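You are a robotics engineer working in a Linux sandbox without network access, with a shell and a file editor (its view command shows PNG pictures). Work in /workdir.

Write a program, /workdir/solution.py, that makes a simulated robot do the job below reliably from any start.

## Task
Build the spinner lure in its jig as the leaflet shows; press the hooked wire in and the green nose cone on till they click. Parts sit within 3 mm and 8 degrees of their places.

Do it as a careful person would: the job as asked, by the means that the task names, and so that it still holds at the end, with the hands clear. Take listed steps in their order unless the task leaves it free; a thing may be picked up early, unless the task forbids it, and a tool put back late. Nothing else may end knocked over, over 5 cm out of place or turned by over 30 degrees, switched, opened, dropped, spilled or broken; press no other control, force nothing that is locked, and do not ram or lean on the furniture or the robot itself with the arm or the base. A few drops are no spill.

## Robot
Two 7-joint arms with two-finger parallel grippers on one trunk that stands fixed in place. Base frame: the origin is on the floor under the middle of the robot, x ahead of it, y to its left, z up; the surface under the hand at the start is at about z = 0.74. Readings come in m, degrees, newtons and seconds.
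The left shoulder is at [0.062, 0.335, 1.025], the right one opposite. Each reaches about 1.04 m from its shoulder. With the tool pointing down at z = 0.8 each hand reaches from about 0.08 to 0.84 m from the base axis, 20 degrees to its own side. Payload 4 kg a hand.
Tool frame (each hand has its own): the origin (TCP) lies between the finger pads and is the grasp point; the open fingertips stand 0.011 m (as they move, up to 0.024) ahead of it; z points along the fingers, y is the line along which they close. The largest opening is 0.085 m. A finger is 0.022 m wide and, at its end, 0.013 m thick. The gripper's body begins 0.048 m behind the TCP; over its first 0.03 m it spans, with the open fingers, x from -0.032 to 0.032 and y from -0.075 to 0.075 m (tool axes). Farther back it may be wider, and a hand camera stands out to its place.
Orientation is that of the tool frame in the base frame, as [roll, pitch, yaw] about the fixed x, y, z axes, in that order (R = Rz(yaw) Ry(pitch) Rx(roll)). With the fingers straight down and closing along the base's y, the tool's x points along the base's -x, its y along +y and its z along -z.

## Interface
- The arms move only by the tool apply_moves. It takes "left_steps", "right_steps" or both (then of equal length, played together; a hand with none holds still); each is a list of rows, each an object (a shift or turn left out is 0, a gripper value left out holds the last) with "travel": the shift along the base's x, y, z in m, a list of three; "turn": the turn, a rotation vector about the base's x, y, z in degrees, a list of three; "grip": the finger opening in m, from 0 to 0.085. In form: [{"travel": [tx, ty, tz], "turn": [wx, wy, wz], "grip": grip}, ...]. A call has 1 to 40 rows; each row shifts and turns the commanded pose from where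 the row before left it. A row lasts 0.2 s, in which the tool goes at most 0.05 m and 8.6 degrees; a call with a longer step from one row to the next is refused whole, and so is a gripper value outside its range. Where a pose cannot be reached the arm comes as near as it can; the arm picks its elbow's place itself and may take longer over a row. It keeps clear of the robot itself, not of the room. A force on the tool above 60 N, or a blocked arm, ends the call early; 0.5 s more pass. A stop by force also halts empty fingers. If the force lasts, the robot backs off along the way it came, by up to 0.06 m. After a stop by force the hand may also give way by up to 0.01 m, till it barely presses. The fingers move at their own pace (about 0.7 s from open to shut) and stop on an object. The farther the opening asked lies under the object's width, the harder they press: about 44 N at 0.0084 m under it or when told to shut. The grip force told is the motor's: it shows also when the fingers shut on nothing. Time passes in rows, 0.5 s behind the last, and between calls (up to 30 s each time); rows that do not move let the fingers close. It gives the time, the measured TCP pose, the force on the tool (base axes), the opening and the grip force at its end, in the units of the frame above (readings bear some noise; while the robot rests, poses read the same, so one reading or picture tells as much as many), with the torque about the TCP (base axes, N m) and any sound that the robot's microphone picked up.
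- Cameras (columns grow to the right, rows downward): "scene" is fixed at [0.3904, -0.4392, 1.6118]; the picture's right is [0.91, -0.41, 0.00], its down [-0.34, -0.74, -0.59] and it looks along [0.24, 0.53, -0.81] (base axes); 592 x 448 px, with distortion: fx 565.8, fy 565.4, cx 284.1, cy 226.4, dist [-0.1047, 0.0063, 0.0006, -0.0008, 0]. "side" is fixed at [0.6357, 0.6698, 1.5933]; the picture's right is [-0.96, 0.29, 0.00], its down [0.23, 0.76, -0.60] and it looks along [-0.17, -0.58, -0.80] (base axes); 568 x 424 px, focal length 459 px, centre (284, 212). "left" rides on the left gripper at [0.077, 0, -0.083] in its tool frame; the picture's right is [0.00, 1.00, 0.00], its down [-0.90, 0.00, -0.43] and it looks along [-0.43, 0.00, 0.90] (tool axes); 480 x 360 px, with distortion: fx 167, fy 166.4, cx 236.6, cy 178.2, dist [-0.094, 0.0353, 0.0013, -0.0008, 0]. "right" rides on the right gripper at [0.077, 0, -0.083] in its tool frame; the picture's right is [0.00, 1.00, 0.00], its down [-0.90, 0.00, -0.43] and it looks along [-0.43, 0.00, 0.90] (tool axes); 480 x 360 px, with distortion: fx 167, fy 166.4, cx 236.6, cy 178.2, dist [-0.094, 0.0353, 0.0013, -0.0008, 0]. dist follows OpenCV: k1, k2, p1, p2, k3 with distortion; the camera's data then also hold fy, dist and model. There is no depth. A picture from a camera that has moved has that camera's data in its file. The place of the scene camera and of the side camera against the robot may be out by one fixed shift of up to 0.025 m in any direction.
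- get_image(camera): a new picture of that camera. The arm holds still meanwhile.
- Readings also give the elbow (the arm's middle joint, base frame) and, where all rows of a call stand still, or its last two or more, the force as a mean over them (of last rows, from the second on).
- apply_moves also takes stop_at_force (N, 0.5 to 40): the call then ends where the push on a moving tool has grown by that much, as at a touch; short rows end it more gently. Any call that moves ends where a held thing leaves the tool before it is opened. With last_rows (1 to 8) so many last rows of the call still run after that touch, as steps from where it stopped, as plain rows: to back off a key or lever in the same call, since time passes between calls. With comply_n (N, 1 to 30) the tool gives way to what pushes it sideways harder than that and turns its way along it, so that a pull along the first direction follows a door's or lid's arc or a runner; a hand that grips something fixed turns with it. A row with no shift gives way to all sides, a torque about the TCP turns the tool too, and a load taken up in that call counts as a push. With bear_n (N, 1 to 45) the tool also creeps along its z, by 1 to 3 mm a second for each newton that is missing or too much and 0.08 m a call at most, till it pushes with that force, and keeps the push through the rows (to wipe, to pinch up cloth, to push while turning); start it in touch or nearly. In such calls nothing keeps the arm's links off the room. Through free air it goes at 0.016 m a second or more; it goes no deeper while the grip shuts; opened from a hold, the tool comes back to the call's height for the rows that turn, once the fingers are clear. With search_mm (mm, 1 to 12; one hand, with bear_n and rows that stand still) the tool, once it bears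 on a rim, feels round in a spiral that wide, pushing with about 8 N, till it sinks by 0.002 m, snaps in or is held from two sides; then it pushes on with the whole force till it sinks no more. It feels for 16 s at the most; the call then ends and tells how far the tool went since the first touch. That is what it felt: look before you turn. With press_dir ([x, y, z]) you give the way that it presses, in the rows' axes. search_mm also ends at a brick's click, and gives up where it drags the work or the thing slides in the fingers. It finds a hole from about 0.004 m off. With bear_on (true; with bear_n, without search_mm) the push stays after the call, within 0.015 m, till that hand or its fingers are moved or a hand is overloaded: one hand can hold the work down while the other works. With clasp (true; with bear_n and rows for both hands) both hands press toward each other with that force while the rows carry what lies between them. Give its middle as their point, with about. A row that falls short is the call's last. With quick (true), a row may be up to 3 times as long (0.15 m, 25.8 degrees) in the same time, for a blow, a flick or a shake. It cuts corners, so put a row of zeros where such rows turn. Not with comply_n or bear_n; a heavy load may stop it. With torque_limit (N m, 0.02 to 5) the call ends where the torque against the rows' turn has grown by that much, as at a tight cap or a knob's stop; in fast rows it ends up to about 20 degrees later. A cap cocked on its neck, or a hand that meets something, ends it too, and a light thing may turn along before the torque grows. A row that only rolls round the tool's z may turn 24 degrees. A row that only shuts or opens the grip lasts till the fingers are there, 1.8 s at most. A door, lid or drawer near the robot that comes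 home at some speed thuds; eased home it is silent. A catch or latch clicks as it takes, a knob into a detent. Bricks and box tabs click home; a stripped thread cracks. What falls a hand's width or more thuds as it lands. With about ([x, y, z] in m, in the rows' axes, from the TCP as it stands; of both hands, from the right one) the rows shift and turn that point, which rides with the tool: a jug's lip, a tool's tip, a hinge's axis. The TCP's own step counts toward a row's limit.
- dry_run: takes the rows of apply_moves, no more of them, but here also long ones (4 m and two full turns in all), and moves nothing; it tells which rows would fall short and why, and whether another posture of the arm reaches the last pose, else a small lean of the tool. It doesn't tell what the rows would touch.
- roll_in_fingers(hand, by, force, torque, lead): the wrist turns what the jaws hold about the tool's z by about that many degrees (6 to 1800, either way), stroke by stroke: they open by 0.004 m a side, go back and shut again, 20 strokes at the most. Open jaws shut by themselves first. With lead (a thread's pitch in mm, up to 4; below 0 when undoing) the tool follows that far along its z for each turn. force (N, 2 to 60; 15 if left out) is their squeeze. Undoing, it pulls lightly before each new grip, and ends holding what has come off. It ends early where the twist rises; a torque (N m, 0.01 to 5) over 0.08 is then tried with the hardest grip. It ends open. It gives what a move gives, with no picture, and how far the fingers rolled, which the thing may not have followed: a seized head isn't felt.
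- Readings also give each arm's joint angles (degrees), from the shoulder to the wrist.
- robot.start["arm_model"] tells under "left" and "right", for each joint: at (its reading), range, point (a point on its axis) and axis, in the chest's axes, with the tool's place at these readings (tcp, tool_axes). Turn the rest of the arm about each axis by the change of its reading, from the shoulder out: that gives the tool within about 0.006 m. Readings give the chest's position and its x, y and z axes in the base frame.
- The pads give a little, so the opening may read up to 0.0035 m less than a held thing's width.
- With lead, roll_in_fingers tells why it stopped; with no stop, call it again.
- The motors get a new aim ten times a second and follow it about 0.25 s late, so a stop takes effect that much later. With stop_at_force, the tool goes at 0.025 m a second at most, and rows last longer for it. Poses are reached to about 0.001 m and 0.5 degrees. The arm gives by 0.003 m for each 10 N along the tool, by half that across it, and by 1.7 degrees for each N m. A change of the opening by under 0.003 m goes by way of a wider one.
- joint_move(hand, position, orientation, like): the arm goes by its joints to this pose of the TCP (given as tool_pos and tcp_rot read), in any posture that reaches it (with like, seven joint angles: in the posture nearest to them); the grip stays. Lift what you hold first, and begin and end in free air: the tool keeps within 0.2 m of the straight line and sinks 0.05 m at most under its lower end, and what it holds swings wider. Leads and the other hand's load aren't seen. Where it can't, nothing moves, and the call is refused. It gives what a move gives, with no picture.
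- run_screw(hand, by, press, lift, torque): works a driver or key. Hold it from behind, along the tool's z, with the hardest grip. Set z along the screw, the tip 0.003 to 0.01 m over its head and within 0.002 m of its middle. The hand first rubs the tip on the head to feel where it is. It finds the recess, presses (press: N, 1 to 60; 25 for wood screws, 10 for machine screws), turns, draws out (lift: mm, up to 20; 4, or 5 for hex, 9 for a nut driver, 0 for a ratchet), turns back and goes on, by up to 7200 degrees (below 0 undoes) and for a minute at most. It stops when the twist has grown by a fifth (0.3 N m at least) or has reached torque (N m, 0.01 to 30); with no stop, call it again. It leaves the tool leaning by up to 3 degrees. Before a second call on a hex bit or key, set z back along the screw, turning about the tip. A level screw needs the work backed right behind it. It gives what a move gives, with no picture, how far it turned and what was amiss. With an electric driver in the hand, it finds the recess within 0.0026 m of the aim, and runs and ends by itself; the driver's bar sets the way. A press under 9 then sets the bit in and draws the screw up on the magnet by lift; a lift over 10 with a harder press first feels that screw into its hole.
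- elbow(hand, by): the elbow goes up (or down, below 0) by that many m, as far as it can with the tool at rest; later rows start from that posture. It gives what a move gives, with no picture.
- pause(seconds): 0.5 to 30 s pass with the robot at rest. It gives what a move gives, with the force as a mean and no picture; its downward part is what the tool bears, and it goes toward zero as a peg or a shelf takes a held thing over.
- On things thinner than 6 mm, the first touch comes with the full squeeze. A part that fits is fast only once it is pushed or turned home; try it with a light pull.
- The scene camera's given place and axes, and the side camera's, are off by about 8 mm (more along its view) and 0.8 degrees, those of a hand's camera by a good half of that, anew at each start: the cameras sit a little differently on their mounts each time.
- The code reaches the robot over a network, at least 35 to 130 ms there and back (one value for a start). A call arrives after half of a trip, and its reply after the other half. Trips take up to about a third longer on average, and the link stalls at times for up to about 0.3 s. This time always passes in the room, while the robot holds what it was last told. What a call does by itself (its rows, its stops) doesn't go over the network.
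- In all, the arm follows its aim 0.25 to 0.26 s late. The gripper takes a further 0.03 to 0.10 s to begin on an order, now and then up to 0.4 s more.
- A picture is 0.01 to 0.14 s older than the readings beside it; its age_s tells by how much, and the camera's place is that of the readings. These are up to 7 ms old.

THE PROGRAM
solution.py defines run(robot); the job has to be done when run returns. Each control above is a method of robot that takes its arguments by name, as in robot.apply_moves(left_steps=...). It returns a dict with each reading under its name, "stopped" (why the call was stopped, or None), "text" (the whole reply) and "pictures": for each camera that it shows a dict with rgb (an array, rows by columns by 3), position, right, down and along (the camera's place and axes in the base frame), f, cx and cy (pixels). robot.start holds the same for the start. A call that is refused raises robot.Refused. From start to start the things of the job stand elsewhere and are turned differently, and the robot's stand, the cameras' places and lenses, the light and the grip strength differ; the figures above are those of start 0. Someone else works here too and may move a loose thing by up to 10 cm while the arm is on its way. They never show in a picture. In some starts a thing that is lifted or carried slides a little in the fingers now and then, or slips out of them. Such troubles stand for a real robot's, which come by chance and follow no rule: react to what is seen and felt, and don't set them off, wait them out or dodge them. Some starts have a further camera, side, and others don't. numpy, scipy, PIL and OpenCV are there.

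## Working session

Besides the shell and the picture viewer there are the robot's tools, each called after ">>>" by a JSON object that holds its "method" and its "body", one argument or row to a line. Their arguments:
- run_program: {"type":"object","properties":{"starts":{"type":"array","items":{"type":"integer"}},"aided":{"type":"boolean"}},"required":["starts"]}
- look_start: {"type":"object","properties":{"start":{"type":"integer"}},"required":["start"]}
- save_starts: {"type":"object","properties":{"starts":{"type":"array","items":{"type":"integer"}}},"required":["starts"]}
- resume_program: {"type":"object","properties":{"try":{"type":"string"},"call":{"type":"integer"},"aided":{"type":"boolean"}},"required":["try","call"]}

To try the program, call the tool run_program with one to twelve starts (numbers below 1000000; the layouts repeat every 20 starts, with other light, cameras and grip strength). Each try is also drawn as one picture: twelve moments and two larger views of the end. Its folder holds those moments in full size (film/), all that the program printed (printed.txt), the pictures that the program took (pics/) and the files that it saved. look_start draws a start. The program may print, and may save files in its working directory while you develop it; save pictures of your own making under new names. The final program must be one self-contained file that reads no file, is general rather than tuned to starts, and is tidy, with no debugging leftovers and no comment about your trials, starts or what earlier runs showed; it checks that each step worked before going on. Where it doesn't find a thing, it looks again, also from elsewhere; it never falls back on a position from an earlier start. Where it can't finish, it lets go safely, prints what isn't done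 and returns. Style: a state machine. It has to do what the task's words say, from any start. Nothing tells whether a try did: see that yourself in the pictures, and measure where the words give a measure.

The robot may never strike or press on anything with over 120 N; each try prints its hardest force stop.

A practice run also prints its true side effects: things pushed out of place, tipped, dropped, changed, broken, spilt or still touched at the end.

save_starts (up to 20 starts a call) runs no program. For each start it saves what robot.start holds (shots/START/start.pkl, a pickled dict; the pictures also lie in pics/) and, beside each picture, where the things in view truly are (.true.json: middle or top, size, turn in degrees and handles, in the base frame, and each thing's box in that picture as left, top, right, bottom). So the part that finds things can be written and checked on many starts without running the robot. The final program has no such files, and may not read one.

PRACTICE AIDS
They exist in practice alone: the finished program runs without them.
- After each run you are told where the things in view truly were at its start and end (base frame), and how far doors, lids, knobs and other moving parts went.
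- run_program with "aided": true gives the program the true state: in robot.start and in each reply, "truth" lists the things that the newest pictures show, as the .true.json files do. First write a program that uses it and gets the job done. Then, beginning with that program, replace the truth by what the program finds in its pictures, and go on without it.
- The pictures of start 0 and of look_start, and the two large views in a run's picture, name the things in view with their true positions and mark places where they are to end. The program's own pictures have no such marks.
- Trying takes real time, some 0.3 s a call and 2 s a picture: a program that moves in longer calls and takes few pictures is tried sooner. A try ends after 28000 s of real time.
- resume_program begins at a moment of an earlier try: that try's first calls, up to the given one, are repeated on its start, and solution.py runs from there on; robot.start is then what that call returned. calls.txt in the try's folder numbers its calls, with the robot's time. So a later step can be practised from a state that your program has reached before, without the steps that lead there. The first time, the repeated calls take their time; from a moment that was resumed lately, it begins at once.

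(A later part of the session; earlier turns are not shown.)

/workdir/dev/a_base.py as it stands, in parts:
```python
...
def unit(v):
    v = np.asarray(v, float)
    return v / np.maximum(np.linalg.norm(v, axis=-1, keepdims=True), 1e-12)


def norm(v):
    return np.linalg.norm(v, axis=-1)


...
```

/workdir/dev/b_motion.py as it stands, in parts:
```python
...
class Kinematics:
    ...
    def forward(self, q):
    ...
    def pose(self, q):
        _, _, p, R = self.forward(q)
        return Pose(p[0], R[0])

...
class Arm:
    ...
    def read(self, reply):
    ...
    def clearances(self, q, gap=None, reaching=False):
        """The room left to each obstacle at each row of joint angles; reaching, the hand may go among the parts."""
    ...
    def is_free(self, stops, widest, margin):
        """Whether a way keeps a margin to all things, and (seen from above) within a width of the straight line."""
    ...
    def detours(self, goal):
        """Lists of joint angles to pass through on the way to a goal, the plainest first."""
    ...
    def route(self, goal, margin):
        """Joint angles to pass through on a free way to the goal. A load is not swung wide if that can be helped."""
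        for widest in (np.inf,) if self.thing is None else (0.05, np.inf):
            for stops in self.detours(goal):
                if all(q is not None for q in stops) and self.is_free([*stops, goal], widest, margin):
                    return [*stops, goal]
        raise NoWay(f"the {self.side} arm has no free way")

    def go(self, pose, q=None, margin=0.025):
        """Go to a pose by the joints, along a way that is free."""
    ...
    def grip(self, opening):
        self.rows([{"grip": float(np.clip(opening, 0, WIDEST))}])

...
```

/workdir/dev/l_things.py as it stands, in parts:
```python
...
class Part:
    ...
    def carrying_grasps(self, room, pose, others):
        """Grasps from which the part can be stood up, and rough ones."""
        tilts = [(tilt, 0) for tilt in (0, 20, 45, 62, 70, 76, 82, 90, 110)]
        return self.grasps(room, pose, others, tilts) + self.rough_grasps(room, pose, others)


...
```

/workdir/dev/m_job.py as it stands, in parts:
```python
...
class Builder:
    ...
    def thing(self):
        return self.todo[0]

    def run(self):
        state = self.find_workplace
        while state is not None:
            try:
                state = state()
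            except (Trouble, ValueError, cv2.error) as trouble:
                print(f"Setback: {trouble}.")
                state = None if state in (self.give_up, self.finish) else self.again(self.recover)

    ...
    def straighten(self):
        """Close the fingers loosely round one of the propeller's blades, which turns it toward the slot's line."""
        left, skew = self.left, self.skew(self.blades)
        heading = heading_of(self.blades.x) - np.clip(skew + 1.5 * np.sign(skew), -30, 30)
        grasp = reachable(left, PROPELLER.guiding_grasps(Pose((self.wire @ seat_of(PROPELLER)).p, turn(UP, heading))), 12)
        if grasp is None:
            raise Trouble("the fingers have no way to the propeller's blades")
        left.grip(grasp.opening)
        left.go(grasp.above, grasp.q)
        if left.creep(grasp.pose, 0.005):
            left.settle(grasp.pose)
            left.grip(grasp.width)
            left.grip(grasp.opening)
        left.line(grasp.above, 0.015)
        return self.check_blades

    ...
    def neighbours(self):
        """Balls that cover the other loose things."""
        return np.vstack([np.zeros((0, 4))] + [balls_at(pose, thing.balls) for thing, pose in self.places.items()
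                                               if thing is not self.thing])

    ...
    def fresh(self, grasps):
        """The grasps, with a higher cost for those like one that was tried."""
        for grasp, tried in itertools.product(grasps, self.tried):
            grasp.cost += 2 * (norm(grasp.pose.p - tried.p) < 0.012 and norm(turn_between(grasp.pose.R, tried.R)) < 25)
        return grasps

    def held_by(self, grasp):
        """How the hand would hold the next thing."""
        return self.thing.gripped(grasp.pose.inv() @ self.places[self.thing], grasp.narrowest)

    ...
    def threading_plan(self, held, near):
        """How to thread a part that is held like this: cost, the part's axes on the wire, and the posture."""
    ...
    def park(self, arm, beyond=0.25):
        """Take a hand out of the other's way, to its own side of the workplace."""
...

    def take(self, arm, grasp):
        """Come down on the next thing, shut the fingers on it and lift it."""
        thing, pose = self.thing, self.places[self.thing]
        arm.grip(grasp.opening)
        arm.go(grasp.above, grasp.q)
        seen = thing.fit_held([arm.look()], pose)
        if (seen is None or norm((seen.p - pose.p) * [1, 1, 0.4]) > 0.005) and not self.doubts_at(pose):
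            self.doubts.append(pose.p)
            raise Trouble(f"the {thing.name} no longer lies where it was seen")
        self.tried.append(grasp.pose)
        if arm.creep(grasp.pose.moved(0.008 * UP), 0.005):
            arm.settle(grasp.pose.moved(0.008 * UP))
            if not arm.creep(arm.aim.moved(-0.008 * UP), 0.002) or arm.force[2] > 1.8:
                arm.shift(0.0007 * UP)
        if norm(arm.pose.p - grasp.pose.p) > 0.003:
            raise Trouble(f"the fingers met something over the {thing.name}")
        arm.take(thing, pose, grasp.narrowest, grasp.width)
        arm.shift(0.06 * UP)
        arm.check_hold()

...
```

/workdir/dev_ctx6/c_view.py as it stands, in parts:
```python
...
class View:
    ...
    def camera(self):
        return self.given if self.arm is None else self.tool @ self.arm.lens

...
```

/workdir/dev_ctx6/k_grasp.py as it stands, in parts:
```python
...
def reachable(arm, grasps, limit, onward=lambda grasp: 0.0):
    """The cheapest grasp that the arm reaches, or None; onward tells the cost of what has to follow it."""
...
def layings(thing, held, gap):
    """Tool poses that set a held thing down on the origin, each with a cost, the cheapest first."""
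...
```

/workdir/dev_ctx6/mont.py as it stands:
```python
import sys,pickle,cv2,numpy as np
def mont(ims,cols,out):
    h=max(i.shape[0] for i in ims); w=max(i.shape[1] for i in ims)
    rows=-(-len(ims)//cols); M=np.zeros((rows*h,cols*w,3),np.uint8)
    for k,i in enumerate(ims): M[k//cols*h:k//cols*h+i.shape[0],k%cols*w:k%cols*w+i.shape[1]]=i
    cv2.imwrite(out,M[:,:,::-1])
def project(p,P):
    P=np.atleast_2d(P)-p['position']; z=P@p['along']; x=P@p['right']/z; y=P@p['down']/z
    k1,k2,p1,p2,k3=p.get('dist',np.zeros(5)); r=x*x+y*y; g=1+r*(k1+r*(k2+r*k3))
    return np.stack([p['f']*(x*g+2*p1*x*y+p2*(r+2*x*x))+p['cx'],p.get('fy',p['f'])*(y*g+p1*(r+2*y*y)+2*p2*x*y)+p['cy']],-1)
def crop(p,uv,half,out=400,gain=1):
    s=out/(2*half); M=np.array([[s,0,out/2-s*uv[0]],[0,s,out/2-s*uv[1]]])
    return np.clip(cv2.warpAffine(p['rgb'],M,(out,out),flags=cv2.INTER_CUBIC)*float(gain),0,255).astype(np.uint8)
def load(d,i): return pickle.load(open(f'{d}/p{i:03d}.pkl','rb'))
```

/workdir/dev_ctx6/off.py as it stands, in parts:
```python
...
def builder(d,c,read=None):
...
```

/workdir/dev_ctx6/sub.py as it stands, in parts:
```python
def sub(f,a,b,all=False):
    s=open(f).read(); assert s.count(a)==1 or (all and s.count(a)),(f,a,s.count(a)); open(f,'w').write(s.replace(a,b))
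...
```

```bash
cd /workdir/runs; tail -32 027_start89/log.txt | head -16 | cut -c1-170; grep -n -B22 -A3 "not to be seen on the wire" 027_start89/log.txt | cut -c1-170; cat ../dev/off.py
```

```text
    sideways = unit(np.cross(wire.z, view.camera.p - points[0]))
                                                     ~~~~~~^^^
IndexError: index 0 is out of bounds for axis 0 with size 0

Traceback (most recent call last):
  File "solution.py", line 2644, in run
    try: b.run()
         ~~~~~^^
  File "solution.py", line 1843, in run
    state = state()
  File "solution.py", line 2597, in g
    try: return f(self)
                ~^^^^^^
  File "solution.py", line 2090, in check
    self.refit_wire(views, seat_of(part).p[2] + part.half)
    ~~~~~~~~~~~~~~~^^^^^^^^^^^^^^^^^^^^^^^^^^^^^^^^^^^^^^^
104-    felt [ 409.9 -301.6  914. ] [ 0.2 -2.7  0.5] ('stopped in row 1 (left hand): it sank and bears again, or is held from two sides; the commanded pose is now th', No
105-slide_down:yellow bead c376 p72 t643 cpu56
106-check:yellow bead c379 p72 t646 cpu56
107-  seated [-1.2 -0.1  0.3] tilt 0/0 False [ 0.2 -0.9 -0.2]
108-  TRUE [0.41, -0.302, 0.913] -108.0 0 jig [0.41, -0.315] -90.0
109-next_thing:yellow bead c381 p74 t646 cpu56
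110-locate:nose cone c382 p74 t649 cpu56
111-  at [ 0.4 -0.4 -0.5] tilt 0/0 yaw 1 pick
112-pick:nose cone c389 p76 t659 cpu57
113-  grasp l cost 0.0 open 31/15 head -168 tilt 38 [-5.1  0.  17.1]
114-  gap 14.9 [-0.3 -0.5  0.3]
115-thread:nose cone c397 p77 t675 cpu58
116-  shaft 3 [ 1.  -3.5  0. ] dir 0.1 tilt 0.0 roll 0
117-  load(3) [ 0.  -0.6  0.1] tilt 0/0 yaw -3 moved [ 0.9 -0.2 -0. ] [-2. -0.  3.] gap 14.9
118-    felt [ 411.1 -302.1  933.4] [0.6 1.1 0.8] ('stopped in row 1 (left hand): it sank and bears again, or is held from two sides; the commanded pose is now th', None)
119-press_cone:nose cone c417 p80 t707 cpu60
120-    l  snap short 7.3 F [-1.4  4.6 10. ] load [ 410.3 -302.2  931.8] 
121-  pressed True [ 410.2 -301.9  931.8] 41.6
122-check:nose cone c430 p80 t718 cpu60
123-  seated [ 0.3 -0.1  0.3] tilt 0/0 yaw 11 skew 12.0 true -89.0 [-3.5 -0.7  1.8]
124-check_blades:nose cone c432 p82 t718 cpu60
125-  seated None None None
126:  !! the propeller is not to be seen on the wire
127-recover:nose cone c436 p84 t723 cpu61
128-check:nose cone c440 p84 t736 cpu62
129-    unseen nose cone
import pickle,glob,os,sys,time; sys.path.insert(0,"/workdir/dev")
from mont import mont
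import mont as M
for f in sorted(glob.glob('/workdir/dev/[a-w]_*.py'))+['/workdir/dev/xdev.py']: exec(compile(open(f).read(),f,'exec'))
class FakeArm:
    def __init__(s,side): s.side=side; s.lens=LENS; s.other=s; s.oth=None; s.room=Room(.74)
    def shape(s): return s.oth
def read_pose(r,o): return Pose(r[o+'_tool_pos'],Rotation.from_euler('xyz',r[o+'_tcp_rot'],degrees=True).as_matrix())
def views(d,idx=None,arms=None):
    d=glob.glob('/workdir/runs/'+d+'*')[0]
    arms=arms or {s:FakeArm(s) for s in ('left','right')}; out=[]
    fs=sorted(glob.glob(d+'/p[0-9]*.pkl'))
    for i,f in enumerate(fs):
        if idx is not None and i not in idx: continue
        p=pickle.load(open(f,'rb')); a=arms.get(p['cam'])
        if a is not None:
            r=p['read']; a.pose=Pose(r[a.side+'_tool_pos'],Rotation.from_euler('xyz',r[a.side+'_tcp_rot'],degrees=True).as_matrix()); a.gap=r[a.side+'_finger_gap']
            o='left' if a.side=='right' else 'right'; hb=hand_balls(r[o+'_finger_gap']); mi,ha=finger_boxes(r[o+'_finger_gap']); a.oth=(balls_at(read_pose(r,o),hb[4:]),[(read_pose(r,o)@Pose(m),ha+.0012) for m in mi])
        v=View(p,a); v.tag=p['tag']; v.truth=p['truth']; v.cam=p['cam']; v.read=p['read']; v.i=i; v.age=p.get('age_s'); out.append(v)
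    return out
def crop(v,P,half,out=300,gain=None,pts=(),img=None):
    "half in metres round P"
    uv=v.project(np.array(P,float)); hp=half*v.focal[0]/max(v.camera.into(np.array(P,float))[2],0.02)
    s=out/(2*hp); A=np.array([[s,0,out/2-s*uv[0]],[0,s,out/2-s*uv[1]]])
    im=cv2.warpAffine(v.rgb if img is None else img,A,(out,out),flags=cv2.INTER_CUBIC)
    if gain is None: gain=150/max(np.percentile(v.rgb.max(-1),70),30)
    im=np.ascontiguousarray(np.clip(im*gain,0,255).astype(np.uint8))
    if im.ndim==2: im=np.dstack([im]*3).copy()
    for k,Q in enumerate(pts):
        Q=np.atleast_2d(Q); q=v.project(Q) if Q.shape[1]==3 else Q
        for a in q*s+A[:,2]:
            if np.all(np.abs(a)<1e4): cv2.circle(im,(int(a[0]*16),int(a[1]*16)),12,[(255,0,255),(0,255,255),(0,255,0),(255,255,0)][k%4],-1,cv2.LINE_AA,4)
    return im
def data(d):
    "views of a run, with lenses calibrated on the board (cached)"
    V=views(d); p=glob.glob('/workdir/runs/'+d+'*')[0]+'/lens.pkl'
    if os.path.exists(p): C=pickle.load(open(p,'rb'))
    else:
        C={}; t=V[-1].truth['lure parts board']
        for s in ('left','right'):
            W=[v for v in V if v.cam==s and v.tag in('start','rcal','survey')]
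            top,mad=calibrate(W[0].arm,W,Pose([*t['centre'][:2],.749],turn(UP,t['yaw']+90)))
            C[s]=(W[0].arm.lens.p,W[0].arm.lens.R); print(d,s,'mad %.3f'%mad)
        pickle.dump(C,open(p,'wb'))
    for v in V:
        if v.arm:
            v.arm.lens=Pose(*C[v.cam])
            if 'lure leaflet' in V[-1].truth and not v.arm.room.screens: leaflet_box(v.arm.room,'leaflet',truth_leaflet(V[-1].truth))
    return V
RUNS=[os.path.basename(d) for d in sorted(glob.glob('/workdir/runs/007*'))]
import json
def shot(n):
    s=pickle.load(open('/workdir/shots/%d/start.pkl'%n,'rb')); T={}
    for f in glob.glob('/workdir/shots/%d/pics/*.true.json'%n):
        for t in json.load(open(f))['things']: T[t['name']]=t
    class Rb: start=s
    room=Room(.74); L,R=Arm(Rb,'left',room),Arm(Rb,'right',room); L.other,R.other=R,L
    L.view,R.view=View(s['pictures']['left'],L),View(s['pictures']['right'],R)
    return s,T,room,L,R
exec(open('/workdir/dev/xjob.py').read())
def job(d):
    "views of a Builder run with its lenses and room"
    V=views(d); dd=glob.glob('/workdir/runs/'+d+'*')[0]; S=pickle.load(open(sorted(glob.glob(dd+'/s0*.pkl'))[-1],'rb'))
    for v in V:
        v.arm.lens=unpk(S['arms'][v.cam=='right'])['lens']; v.arm.room.boxes,v.arm.room.screens=unpk(S['room'])
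    return V
def snap(d,c): return pickle.load(open(glob.glob('/workdir/runs/'+d+'*')[0]+'/s%04d.pkl'%c,'rb'))
class FakeRobot:
    class Refused(Exception): pass
    def __init__(s,start): s.start=start; s.r=dict(start); s.r['stopped']=None; s.moves=[]
    def joint_move(s,hand,position,like,orientation):
        print('   jm',hand,np.round(position,3),np.round(like)); s.r=dict(s.r); s.r[hand+'_tool_pos']=position; s.r[hand+'_tcp_rot']=orientation; s.r[hand+'_joint angles']=like; return s.r
    def apply_moves(s,**k): print('   rows',k); return s.r
    def get_image(s,camera): return s.start
def builder(d,c,read=None):
    "a Builder at snapshot c of a run, with the arms at the readings given"
    dd=glob.glob('/workdir/runs/'+d+'*')[0]; s=pickle.load(open(dd+'/start.pkl','rb')); S=snap(d,c)
    if read is None and 'read' in S: read=S['read']
    b=Builder(FakeRobot({**s,**(read or {})})); b.__dict__.update(unpk(S['b'])); b.room.boxes,b.room.screens=unpk(S['room'])
    for a,A in zip(b.arms,S['arms']):
        a.__dict__.update(unpk(A)); g=a.gap; a.gap=WIDEST; a.open_view=View(s['pictures'][a.side],a); a.gap=g
    return b,S['truth']
```

```bash
cd /workdir/dev; cat e_wire.py | sed -n 120,189p; cat c_view.py
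```

```text
    darker = 2 * core.max(-1) < (sides[0] + sides[1]).max(-1)
    offsets, strength = peaks(steps, stands_out(core, *sides) * np.where(darker | (radii[keep] == WIRE_RADIUS)[:, None], 1, 0.4))
    return points[keep], pixels + offsets[:, None] * normals, normals, weights[keep] * np.clip(strength / 0.1 - 0.7, 0, 1)


def fit_wire(views, pose, shift, turns, hook=True, pivot=0.0):
    """The wire's pose near a guess, and how well the pictures bear it out. It turns about a pivot on its shaft."""
    spread = np.r_[shift * np.ones(3), np.radians(turns)]
    score, guess, collar = wire_score(views, pose, hook), pose @ Pose(pivot * UP), Pose(-pivot * UP)

    def held_back(places, axes):
        steps = np.hstack([guess.into(places), Rotation.from_matrix(guess.R.T @ axes).as_rotvec()])
        return score(places + axes @ collar.p, axes) - 0.008 * np.sum((steps / spread) ** 2, 1)

    def match(view, pose, reach):
        points, marks, normals, weights = match_wire(view, pose @ collar, reach)
        return collar.out(points), marks, normals, weights * (hook | (points[:, 0] < 0.001))

    found = fit(views, guess, match, (2.5, 1.5, 1.5), spread, climb(held_back, guess, spread)[1])[0] @ collar
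    score = wire_score(views, found, hook)
    return found, distinctness(score, found, 0.04 * UP if hook else 0.02 * unit(EX + EY))


def find_wire(views, ground):
    """Look for the wire where it lies: a dark collar with a thin shaft and a hook on it."""
    grid = ground.grid(0.010)
    dark = mosaic(views, darkness, grid)
    blobs = blur(dark, 2) - blur(dark, 5)
    results = []
    for row, column in summits(blobs, 9, 8):
        collar = grid[row, column]
        tries = [(collar + rise * UP, frame(level(heading) + slope * UP, level(heading + side)))
                 for heading in range(0, 360, 3) for side in (90, -90)
                 for rise in (-0.004, 0.005) for slope in (-0.12, 0, 0.12)]
        places, axes = (np.array(a) for a in zip(*tries))
        near = [view for view in views if view.sees(collar[None])[0]]
        scores = np.concatenate([wire_score(near, Pose(collar, axes[i]))(places[i:i + 60], axes[i:i + 60])
                                 for i in range(0, len(places), 60)])
        pose = Pose(places[scores.argmax()], axes[scores.argmax()])
        results.append((distinctness(wire_score(near, pose), pose, 0.04 * UP), pose))
    results.sort(key=lambda result: -result[0])
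    return max((fit_wire(views, pose, 0.004, (3, 3, 12)) for _, pose in results[:3]), key=lambda result: result[1], default=(None, 0))


def shaft_offset(view, wire, lowest):
    """Where a picture shows the standing wire's bare shaft: a level direction, the offset along it, and a weight."""
    points = wire.out(np.outer(np.arange(max(lowest, WIRE_TIP - 0.04), WIRE_TIP - 0.0015, 0.001), UP))
    sideways = unit(np.cross(wire.z, view.camera.p - points[0]))
    points = points[view.sees(points, 4)]
    if len(points) < 3 or angle(view.camera.p - points[0], wire.z) < 20:
        return sideways, 0.0, 0.0
    steps = np.arange(-6, 6.01, 0.25) * MM
    beside = WIRE_RADIUS + 1.3 / view.scale(points[0])

    def band(offset):
        return sample(view.rgb, view.project(points[:, None] + (steps[:, None] + offset) * sideways))

    sides = band(-beside), band(beside)
    plain = np.minimum(np.mean([stands_out(band(k * MM), *sides) for k in (-0.8, 0, 0.8)], 0), 0.3).mean(0)
    offsets, strength = peaks(steps, (ndimage.gaussian_filter1d(plain, 1.5) * np.exp(-(steps / 0.008) ** 2))[None])
    return sideways, offsets[0], float(np.clip(strength[0] / 0.04 - 0.5, 0, 1))


def fit_shaft(views, wire, lowest):
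    """The standing wire, shifted to where the pictures show its shaft above a height in its frame."""
    ways, offsets, weights = (np.array(a) for a in zip(*(shaft_offset(view, wire, lowest) for view in views)))
    weighted = ways.T * weights
    return wire.moved(np.linalg.solve(weighted @ ways + 0.05 * np.eye(3), weighted @ offsets)), weights.sum()


# -------------------------------------------------------------------- cameras

class View:
    """A picture with its camera's model. A hand's camera sits where its arm's lens says."""

    def __init__(self, picture, arm=None):
        self.rgb = picture["rgb"].astype(np.float32)
        self.focal = np.array([picture["f"], picture.get("fy", picture["f"])])
        self.centre = np.array([picture["cx"], picture["cy"]]) - 0.5
        self.dist = np.array(picture.get("dist", np.zeros(5)), float)
        self.given = Pose(picture["position"], frame(picture["along"], picture["right"]))
        self.arm, self.free, self.maps = arm, (None, None), {}
        if arm is not None:
            self.tool, self.gap = arm.pose, arm.gap
            self.other_arm = arm.other.shape()

    @property
    def camera(self):
        return self.given if self.arm is None else self.tool @ self.arm.lens

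    def from_tool(self, tool):
        """What this camera would have in view with the tool elsewhere."""
        self.open_room()
        view = copy.copy(self)
        view.tool, view.other_arm = tool, self.arm.other.shape()
        return view

    def distorted(self, xy):
        k1, k2, p1, p2, k3 = self.dist
        x, y = xy[..., 0], xy[..., 1]
        r = x * x + y * y
        gain = 1 + r * (k1 + r * (k2 + r * k3))
        return np.stack([x * gain + 2 * p1 * x * y + p2 * (r + 2 * x * x),
                         y * gain + p1 * (r + 2 * y * y) + 2 * p2 * x * y], -1)

    def project(self, points, camera=None):
        local = (camera or self.camera).into(points)
        xy = local[..., :2] / np.maximum(local[..., 2:], 1e-4)
        return self.distorted(np.clip(xy, -2.2, 2.2)) * self.focal + self.centre

    def rays(self, pixels):
        target = (np.asarray(pixels, float) - self.centre) / self.focal
        xy = target.copy()
        for _ in range(12):
            xy += 0.8 * (target - self.distorted(xy))
        return unit(np.concatenate([xy, np.ones_like(xy[..., :1])], -1) @ self.camera.R.T)

    def on_plane(self, pixels, z):
        rays, origin = self.rays(pixels), self.camera.p
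        return origin + rays * (z - origin[2]) / np.minimum(rays[..., 2:], -1e-6)

    def hand_mask(self):
        """The pixels that the camera's own hand covers."""
        half, tip = self.gap / 2, tip_reach(self.gap)
        pieces = [[(0.038, y, z) for y in (-0.04, 0.04) for z in (-0.052, -0.085)]]
        for s in (-1, 1):
            pieces.append([(x, s * (half + y), tip - z) for x in (-0.011, 0.011) for y in (0, 0.008) for z in (0, 0.04)]
                          + [(x, s * (half + 0.015), tip - 0.03) for x in (-0.009, 0.009)])
            pieces.append([(x, s * (half + y), tip - z) for x in (-0.014, 0.019)
                           for y, z in ((0.002, 0.04), (0.014, 0.035), (0.03, 0.05))]
                          + [(0.02, s * y, -0.07) for y in (0.004, 0.05)] + [(0.0, s * 0.075, -0.06)])
        mask = np.zeros(self.rgb.shape[:2], np.uint8)
        for piece in pieces:
            corners = self.project(np.array(piece), self.arm.lens)
            cv2.fillConvexPoly(mask, cv2.convexHull(np.round(corners).astype(np.int32)), 1)
        return mask

    def open_room(self):
        """For each pixel, how far off the camera's own hand and the picture's border are."""
        if self.free[0] is not self.arm.lens:
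            hidden = self.hand_mask()
            hidden[0], hidden[-1], hidden[:, 0], hidden[:, -1] = 1, 1, 1, 1
            self.free = (self.arm.lens, cv2.distanceTransform(1 - hidden, cv2.DIST_L2, 3))
        return self.free[1]

    def sees(self, points, margin=3, solid=True):
        """Which points are in the picture, not behind its hand, nor (if solid) the other arm or a leaflet."""
        local = self.camera.into(points)
        ahead = (local[..., 2] > 0.02) & (norm(local[..., :2]) < 2.1 * local[..., 2])
        clear = ahead & (sample(self.open_room(), self.project(points)) > margin)
        if solid and clear.any():
            balls, fingers = self.other_arm
            spots, centres = local[clear], self.camera.into(balls[:, :3])
            nearest = unit(spots) @ centres.T
            along = np.clip(nearest, 0, norm(spots)[:, None])
            hidden = np.any(np.sum(centres ** 2, 1) - 2 * along * nearest + along ** 2 < balls[:, 3] ** 2, -1)
            for box in (*fingers, *self.arm.room.screens.values()):
                hidden |= behind_box(self.camera.p, points[clear], *box)
            clear[clear.copy()] = ~hidden
        return clear

    def scale(self, points):
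        """Pixels to the metre at these points."""
        return self.focal[0] / np.maximum(self.camera.into(points)[..., 2], 0.02)

    def map(self, maker):
        """A map that is worked out from this picture, once."""
        if maker not in self.maps:
            self.maps[maker] = maker(self.rgb).astype(np.float32)
        return self.maps[maker]


def sample(image, pixels):
    """The picture's values at any places, between its pixels too."""
    flat = np.asarray(pixels, np.float32).reshape(-1, 2)
    if len(flat) == 0:
        return np.zeros((*np.shape(pixels)[:-1], *image.shape[2:]), np.float32)
    padded = np.resize(flat, (-(-len(flat) // 512), 512, 2))
    values = cv2.remap(image, padded, None, cv2.INTER_LINEAR, borderMode=cv2.BORDER_REPLICATE)
    return values.reshape(-1, *image.shape[2:])[:len(flat)].reshape(*np.shape(pixels)[:-1], *image.shape[2:])


def outline_normals(view, points, tangents, outward):
    """An outline's pixels, and the outward normals there, in a picture."""
    pixels = view.project(points)
    normals = unit(view.project(points + 1e-4 * tangents) - pixels)[:, ::-1] * [1, -1]
    side = np.sum(normals * (view.project(points + 1e-4 * outward) - pixels), 1)
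    return pixels, normals * np.where(side < 0, -1, 1)[:, None]


def profiles(image, pixels, normals, reach):
    """The picture along each normal in half pixels, smoothed a little along the outline."""
    steps = np.arange(-reach, reach + 0.01, 0.5)
    lines = pixels[:, None] + steps[:, None] * normals[:, None]
    sideways = normals[:, None, ::-1] * [0.7, -0.7]
    return steps, np.mean([sample(image, lines + k * sideways) for k in (-1, 0, 1)], 0)


def peaks(steps, scores):
    """Where each row of scores is highest, between the steps too, and how high it is."""
    best = np.clip(scores.argmax(1), 1, scores.shape[1] - 2)
    a, b, c = (scores[np.arange(len(best)), best + k] for k in (-1, 0, 1))
    shift = np.clip(0.5 * (a - c) / np.minimum(a - 2 * b + c, -1e-9), -1, 1)
    return steps[best] + shift * (steps[1] - steps[0]), b


def falling_edges(image, pixels, normals, reach):
    """The places near an outline where a picture falls most steeply outward, and by how much."""
    steps, values = profiles(image, pixels, normals, reach + 1.5)
    fall = values[:, :-6] + values[:, 1:-5] + values[:, 2:-4] - values[:, 4:-2] - values[:, 5:-1] - values[:, 6:]
    offsets, strength = peaks(steps[3:-3], fall / 3)
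    return pixels + offsets[:, None] * normals, strength


def blur(image, sigma):
    return cv2.GaussianBlur(image, (0, 0), sigma)


def climb(score, pose, spread, rounds=12, count=250):
    """Search round a pose, along and about its own axes, for the one that scores best."""
    random = np.random.default_rng(1)
    mean, cover = np.zeros(6), np.diag(np.square(spread))
    best = (-np.inf, pose)
    for _ in range(rounds):
        steps = random.multivariate_normal(mean, cover, count)
        steps[0] = mean
        places, axes = pose.out(steps[:, :3]), pose.R @ Rotation.from_rotvec(steps[:, 3:]).as_matrix()
        scores = score(places, axes)
        top = np.argsort(-scores)[:count // 8]
        if scores[top[0]] > best[0]:
            best = (scores[top[0]], Pose(places[top[0]], axes[top[0]]))
        mean = steps[top].mean(0)
        cover = 0.3 * cover + 0.8 * np.cov(steps[top].T)
    return best


def placed(points, places, axes):
    """Model points at many poses."""
    return places[:, None] + points @ axes.transpose(0, 2, 1)


def fit(views, pose, match, reaches, slack, start=None):
    """Move a model till its points lie on the marks that match() finds for them in the pictures.

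    match(view, pose, reach) gives model points, their marks, the normals there and weights.
    slack is how far the model may well be off the pose, along and about its own axes.
    Gives the pose, and the weight of the marks that agree with it in each picture.
    """
    start = pose.inv() @ (start or pose)
    x = np.r_[start.p, Rotation.from_matrix(start.R).as_rotvec()]

    def moved(x):
        return pose @ Pose(x[:3], rotvec(x[3:]))

    def misfit(x):
        return [np.sum((view.project(moved(x).out(points)) - marks) * normals, 1)
                for view, (points, marks, normals, _) in zip(views, found)]

    for reach in reaches:
        found = [match(view, moved(x), reach) for view in views]
        weights = np.concatenate([f[3] for f in found])
        for width in np.array([1.0, 0.5, 0.3, 0.25]) * max(reach, 1.6):
            error = np.concatenate(misfit(x))
            J = np.column_stack([np.concatenate(misfit(x + 1e-5 * e)) - error for e in np.eye(6)]) / 1e-5
            trust = weights / (1 + (error / width) ** 2) ** 2
            prior = 1 / np.square(slack)
            x = x - np.linalg.solve(J.T @ (J * trust[:, None]) + np.diag(prior), J.T @ (trust * error) + prior * x)
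    return moved(x), np.array([np.sum(f[3] * (np.abs(error) < 0.9)) for f, error in zip(found, misfit(x))])
```

```bash
cd /workdir/runs; grep -n "shaft\|jig(" 027_start89/log.txt | cut -c1-150; sed -n 50,64p 027_start85/log.txt | cut -c1-150; grep -h " shaft " 02[4-7]*/log.txt | awk '{gsub(/[\[\]]/," "); x=$3; y=$4; d=sqrt(x*x+y*y); n++; if(d>1.5) a++; if(d>2.5) b++; if (d>3.2) c++} END{print n,a,b,c}'
```

```text
23:  jig(2) [ 0.1 -0.3  0. ] -0.0
34:  shaft 3 [-0.1 -0.6  0. ] dir 0.2 tilt 0.0 roll 0
48:  shaft 3 [-0.2  0.4  0. ] dir 0.3 tilt 0.0 roll 0
55:  shaft 3 [ 0.1 -0.5  0. ] dir 0.1 tilt 0.0 roll 0
65:  shaft 3 [ 0.  -0.2  0. ] dir 0.2 tilt 0.0 roll 0
86:  shaft 3 [-0.1 -0.2  0. ] dir 0.2 tilt 0.0 roll 0
102:  shaft 3 [-0.2  0.   0. ] dir 0.2 tilt 0.0 roll 0
116:  shaft 3 [ 1.  -3.5  0. ] dir 0.1 tilt 0.0 roll 0
141:    wire, seen = fit_shaft(views, jig @ WIRE_IN_JIG if jig else before, bare + 0.002)
143:  File "solution.py", line 1184, in fit_shaft
144:    ways, offsets, weights = (np.array(a) for a in zip(*(shaft_offset(view, wire, lowest) for view in views)))
147:    ways, offsets, weights = (np.array(a) for a in zip(*(shaft_offset(view, wire, lowest) for view in views)))
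149:  File "solution.py", line 1166, in shaft_offset
169:    wire, seen = fit_shaft(views, jig @ WIRE_IN_JIG if jig else before, bare + 0.002)
171:  File "solution.py", line 1184, in fit_shaft
172:    ways, offsets, weights = (np.array(a) for a in zip(*(shaft_offset(view, wire, lowest) for view in views)))
175:    ways, offsets, weights = (np.array(a) for a in zip(*(shaft_offset(view, wire, lowest) for view in views)))
177:  File "solution.py", line 1166, in shaft_offset
set_aside:brass body c192 p40 t361 cpu37
  grasp l cost 3.4 open 34/18 head 180 tilt 45 [ 7.   0.2 18.5]
  !! the left arm has no free way
recover:brass body c193 p40 t369 cpu45
locate:brass body c195 p40 t380 cpu45
  at [-0.3 -0.1  0.5] tilt 92/101 pick
pick:brass body c203 p43 t394 cpu46
set_aside:brass body c203 p43 t394 cpu46
  grasp l cost 2.2 open 34/18 head 180 tilt 45 [ 5.   0.2 18.5]
  !! the left arm has no free way
recover:brass body c204 p43 t402 cpu54
locate:brass body c206 p43 t412 cpu54
  at [-0.3 -0.2  0.4] tilt 94/101 pick
pick:brass body c215 p46 t429 cpu55
set_aside:brass body c215 p46 t429 cpu55
159 5 3 2
```

```bash
cd /workdir/dev; ls ../runs/027_start85/s019*.pkl; cat > /tmp/a1.py <<'E'
exec(open('/workdir/dev/off.py').read())
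b,T=builder('027_start85',192)
print('left',b.left.pose.p,b.left.q,'right',b.right.pose.p,b.right.q, b.jig.p)
P=b.places[b.thing]; print(P.p,P.z)
grasps = b.fresh(b.thing.carrying_grasps(b.room, P, b.neighbours()))
for g in grasps: g.cost += layings(b.thing, b.held_by(g), g.narrowest)[0][0]
g=reachable(b.left,grasps,14)
print(g.cost,g.pose.p,g.pose.z,g.pose.x,g.q)
L=b.left; L.gap=g.opening
print(list(b.room.boxes))
print('goal clear',np.round(L.clearances(g.q)*1000)); print('start clear',np.round(L.clearances(L.q)*1000))
for k,stops in enumerate(L.detours(g.q)):
    if any(q is None for q in stops): print(k,'none'); continue
    stops=[*stops,g.q]
    q = np.vstack([np.linspace(a, b_, 3 + int(np.abs(b_ - a).max() / 2)) for a, b_ in zip([L.q, *stops], stops)])
    tcp=L.kin.forward(q)[2]; free,needed=L.clearances(q),0.025
    for end in (0,-1):
        far = norm(tcp - tcp[end])[:, None]
        needed = np.minimum(needed, free[end] + 0.1 * far + np.clip(-free[end], 0, 0.5 * far) - 0.003)
    d=free-needed; i,j=np.unravel_index(d.argmin(),d.shape)
    if k<70 and k%3==0: print(k,len(stops),'worst %.0f mm at %d/%d obst %d free %.0f'%(d.min()*1000,i,len(q),j,free[i,j]*1000))
E
python3 /tmp/a1.py
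```

```text
../runs/027_start85/s0192.pkl
../runs/027_start85/s0193.pkl
../runs/027_start85/s0195.pkl
left [ 0.3581 -0.0592  0.8069] [  52.7   41.5  -23.2  111.3 -108.7  -44.4 -129.5] right [ 0.3802 -0.4143  1.0003] [-86.2  21.2 -69.5 108.5  -0.1  63.3  88.2] [ 0.4094 -0.1642  0.792 ]
[ 0.3363 -0.0642  0.7485] [-0.9825  0.0444 -0.1809]
3.427093301271321 [ 0.3281 -0.0644  0.7666] [ 0.7071 -0.     -0.7071] [-0.7071  0.     -0.7071] [ 60.3841  49.1955 -32.6827 115.5468  87.2831  68.5636  24.6509]
['parts', 'plate', 'block', 'leaflet 0', 'board', 'holder', 'hook', 'shaft']
goal clear [[178.  24.  55.  15.  50.  64. 303.  84. 314.  65.  81.]]
start clear [[209. 117.  43.   3.  36.  49. 273.  73. 290.  40.  45.]]
0 1 worst -69 mm at 83/100 obst 3 free -51
3 2 worst -69 mm at 86/103 obst 3 free -51
6 2 worst -69 mm at 83/103 obst 3 free -51
9 4 worst -24 mm at 96/139 obst 10 free 1
12 6 worst -24 mm at 99/145 obst 10 free 1
15 2 worst -71 mm at 88/108 obst 3 free -52
18 2 worst -57 mm at 78/103 obst 3 free -35
21 4 worst -12 mm at 19/138 obst 9 free 13
24 6 worst -28 mm at 106/151 obst 10 free -3
27 2 worst -67 mm at 92/114 obst 3 free -47
30 2 worst -63 mm at 68/103 obst 1 free -38
33 4 worst -18 mm at 17/136 obst 9 free 7
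36 6 worst -48 mm at 149/158 obst 1 free -23
39 2 worst -58 mm at 100/124 obst 3 free -36
42 2 worst -88 mm at 67/103 obst 1 free -63
45 4 worst -23 mm at 14/131 obst 10 free 2
48 6 worst -77 mm at 162/175 obst 1 free -52
51 2 worst -55 mm at 78/136 obst 1 free -30
54 2 worst -116 mm at 86/103 obst 1 free -91
57 4 worst -36 mm at 12/142 obst 10 free -11
58 none
60 none
63 4 worst -31 mm at 26/124 obst 10 free -6
66 4 worst -27 mm at 143/153 obst 1 free -2
69 4 worst -27 mm at 117/127 obst 1 free -2
```

```bash
cd /workdir/dev; cat > /tmp/e.py <<'E'
exec(open('/workdir/dev/sub.py').read())
sub('b_motion.py','''        for widest in (np.inf,) if self.thing is None else (0.05, np.inf):
            for stops in self.detours(goal):
                if all(q is not None for q in stops) and self.is_free([*stops, goal], widest, margin):
                    return [*stops, goal]
''','''        limits = [(0.05, margin)] * (self.thing is not None) + [(np.inf, margin), (np.inf, 0.01)]
        for widest, margin in limits:
            for stops in self.detours(goal):
                if all(q is not None for q in stops) and self.is_free([*stops, goal], widest, margin):
                    return [*stops, goal]
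''')
sub('m_job.py','''        arm.grip(grasp.opening)
        arm.go(grasp.above, grasp.q)
        seen = thing''','''        self.approach(arm, grasp)
        seen = thing''')
sub('m_job.py','''        self.tried.append(grasp.pose)
        if arm.creep''','''        if arm.creep''')
sub('m_job.py','''        left.grip(grasp.opening)
        left.go(grasp.above, grasp.q)
        if left.creep''','''        self.approach(left, grasp)
        if left.creep''')
sub('m_job.py','''    def take(self, arm, grasp):''','''    def approach(self, arm, grasp):
        """Bring the opened hand over a grasp, by way of its parking place if there is no other."""
        self.tried.append(grasp.pose)
        arm.grip(grasp.opening)
        try:
            arm.go(grasp.above, grasp.q)
        except NoWay:
            self.park(arm)
            arm.go(grasp.above, grasp.q)

    def take(self, arm, grasp):''')
sub('m_job.py',"except (Trouble, ValueError, cv2.error) as trouble:","except Exception as trouble:")
sub('e_wire.py','''    sideways = unit(np.cross(wire.z, view.camera.p - points[0]))
''','''    sideways = unit(np.cross(wire.z, view.camera.p - wire.p))
''')
E
python3 /tmp/e.py; cat > /tmp/a2.py <<'E'
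exec(open('/workdir/dev/off.py').read())
for d,c,how in (('027_start85',192,1),('027_start85',203,1),('027_start85',215,1),('027_start51',764,0),('027_start51',780,0),('027_start51',822,0)):
  for mode in (0,1):
    b,T=builder(d,c); P=b.places[b.thing]
    if how:
        grasps = b.fresh(b.thing.carrying_grasps(b.room, P, b.neighbours()))
        for g in grasps: g.cost += layings(b.thing, b.held_by(g), g.narrowest)[0][0]
        g=reachable(b.left,grasps,14)
    else: g=reachable(b.left, b.fresh(b.thing.grasps(b.room, P, b.neighbours())), 5.5 + 1.5 * len(b.tried), lambda grasp: b.threading_plan(b.held_by(grasp), grasp.q)[0])
    b.left.gap=g.opening; b.left.robot.r['left_finger_gap']=g.opening
    print(d,c,mode); t=time.time()
    try:
        if mode: b.park(b.left)
        b.approach(b.left,g)
    except Trouble as e: print('FAIL',e)
    print('  %.1f s'%(time.time()-t))
E
python3 /tmp/a2.py | grep -v rows
```

```text
027_start85 192 0
   jm left [ 0.341 -0.047  0.849] [  12.   35.  -40.  129.  -25.   -8. -101.]
   jm left [ 0.334 -0.049  0.852] [ 14.  43. -39.  99.   0.  45. -32.]
   jm left [ 0.327 -0.05   0.854] [ 36.  45. -39.  89.  33.  68.  17.]
   jm left [ 0.328 -0.064  0.817] [ 60.  49. -33. 116.  87.  69.  25.]
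  2.2 s
027_start85 192 1
   jm left [0.369 0.193 0.903] [ -22.   33.  -71.  117. -138.  -60. -131.]
   jm left [0.38  0.445 1.   ] [ -90.   48.  -99.  106. -149.  -74. -124.]
   jm left [0.532 0.505 1.209] [-131.   23. -111.  121.  -99.    6.  -55.]
   jm left [0.303 0.214 1.048] [-171.   -3. -124.  137.  -50.   85.   14.]
   jm left [0.2   0.34  0.948] [-56.  23. -78. 126.  19.  77.  19.]
   jm left [ 0.328 -0.064  0.817] [ 60.  49. -33. 116.  87.  69.  25.]
  3.6 s
027_start85 203 0
   jm left [ 0.339 -0.014  0.873] [  -3.   34.  -51.  133.  -17.   -6. -103.]
   jm left [ 0.369 -0.035  0.882] [  3.  47. -49.  94.   6.  52. -32.]
   jm left [ 0.336 -0.075  0.893] [ 34.  46. -44.  81.  33.  75.  20.]
   jm left [ 0.326 -0.064  0.816] [ 61.  49. -33. 116.  87.  69.  24.]
  2.6 s
027_start85 203 1
   jm left [0.369 0.192 0.904] [ -23.   36.  -76.  118. -134.  -62. -135.]
   jm left [0.38  0.445 1.   ] [ -90.   48.  -99.  106. -149.  -74. -124.]
FAIL the left arm has no free way
  10.5 s
027_start85 215 0
   jm left [ 0.34  -0.048  0.849] [ 12.  35. -40. 128. -27.  -6. -97.]
   jm left [ 0.333 -0.049  0.852] [ 15.  44. -38.  98.   1.  46. -32.]
   jm left [ 0.325 -0.05   0.854] [ 37.  45. -38.  89.  34.  68.  17.]
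   jm left [ 0.326 -0.064  0.816] [ 61.  49. -33. 116.  87.  69.  24.]
  2.1 s
027_start85 215 1
   jm left [0.369 0.193 0.904] [ -22.   33.  -71.  118. -138.  -60. -131.]
   jm left [0.38  0.445 1.   ] [ -90.   48.  -99.  106. -149.  -74. -124.]
FAIL the left arm has no free way
  10.9 s
027_start51 764 0
   jm left [ 0.328 -0.294  1.022] [ 66.  46. -22.  47.  34.  79. -64.]
   jm left [0.525 0.103 1.006] [-11.  36. -53.  80.  20.  69.   4.]
   jm left [0.38  0.357 1.   ] [-88.  25. -85. 113.   7.  59.  71.]
FAIL the left arm has no free way
  12.2 s
027_start51 764 1
   jm left [ 0.328 -0.294  1.022] [ 66.  46. -22.  47.  34.  79. -64.]
   jm left [0.525 0.103 1.006] [-11.  36. -53.  80.  20.  69.   4.]
   jm left [0.38  0.357 1.   ] [-88.  25. -85. 113.   7.  59.  71.]
FAIL the left arm has no free way
  14.0 s
027_start51 780 0
   jm left [ 0.372 -0.323  0.887] [ 59.  70. -20.  17.  13.  90. -33.]
   jm left [ 0.408 -0.311  0.887] [ 51.  69. -22.  22.   4.  85.   5.]
   jm left [ 0.44  -0.297  0.885] [ 42.  67. -24.  32.  -6.  76.  43.]
   jm left [ 0.443 -0.325  0.817] [ 38.  72. -25.  41. -15.  60.  83.]
  2.2 s
027_start51 780 1
   jm left [ 0.319 -0.281  0.945] [ 64.  55. -19.  40.  21.  86. -76.]
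   jm left [ 0.322 -0.112  0.994] [ 28.  34. -42.  80.  12.  69. -55.]
   jm left [0.322 0.053 1.042] [-28.  17. -71. 104.  -5.  60.  -9.]
   jm left [0.32  0.208 1.091] [-122.   12. -128.  110.  -16.   72.   48.]
   jm left [0.324 0.352 1.14 ] [-125.   19. -118.   98.   -3.   86.   76.]
   jm left [0.38  0.357 1.   ] [-88.  25. -85. 113.   7.  59.  71.]
FAIL the left arm has no free way
  11.0 s
027_start51 822 0
   jm left [ 0.419 -0.296  0.947] [ 50.  66. -21.  18.   2.  92.   5.]
   jm left [ 0.442 -0.324  0.817] [ 38.  70. -26.  45. -15.  56.  81.]
  2.5 s
027_start51 822 1
   jm left [ 0.32  -0.282  0.951] [ 65.  55. -16.  38.  19.  87. -75.]
   jm left [ 0.323 -0.113  0.998] [ 29.  33. -39.  79.  10.  70. -55.]
   jm left [0.322 0.052 1.045] [-27.  16. -69. 104.  -7.  61.  -8.]
   jm left [0.32  0.208 1.093] [-123.   12. -128.  110.  -17.   73.   48.]
   jm left [0.324 0.352 1.14 ] [-125.   19. -118.   98.   -3.   86.   76.]
   jm left [0.38  0.357 1.   ] [-88.  25. -85. 113.   7.  59.  71.]
FAIL the left arm has no free way
  12.1 s
```

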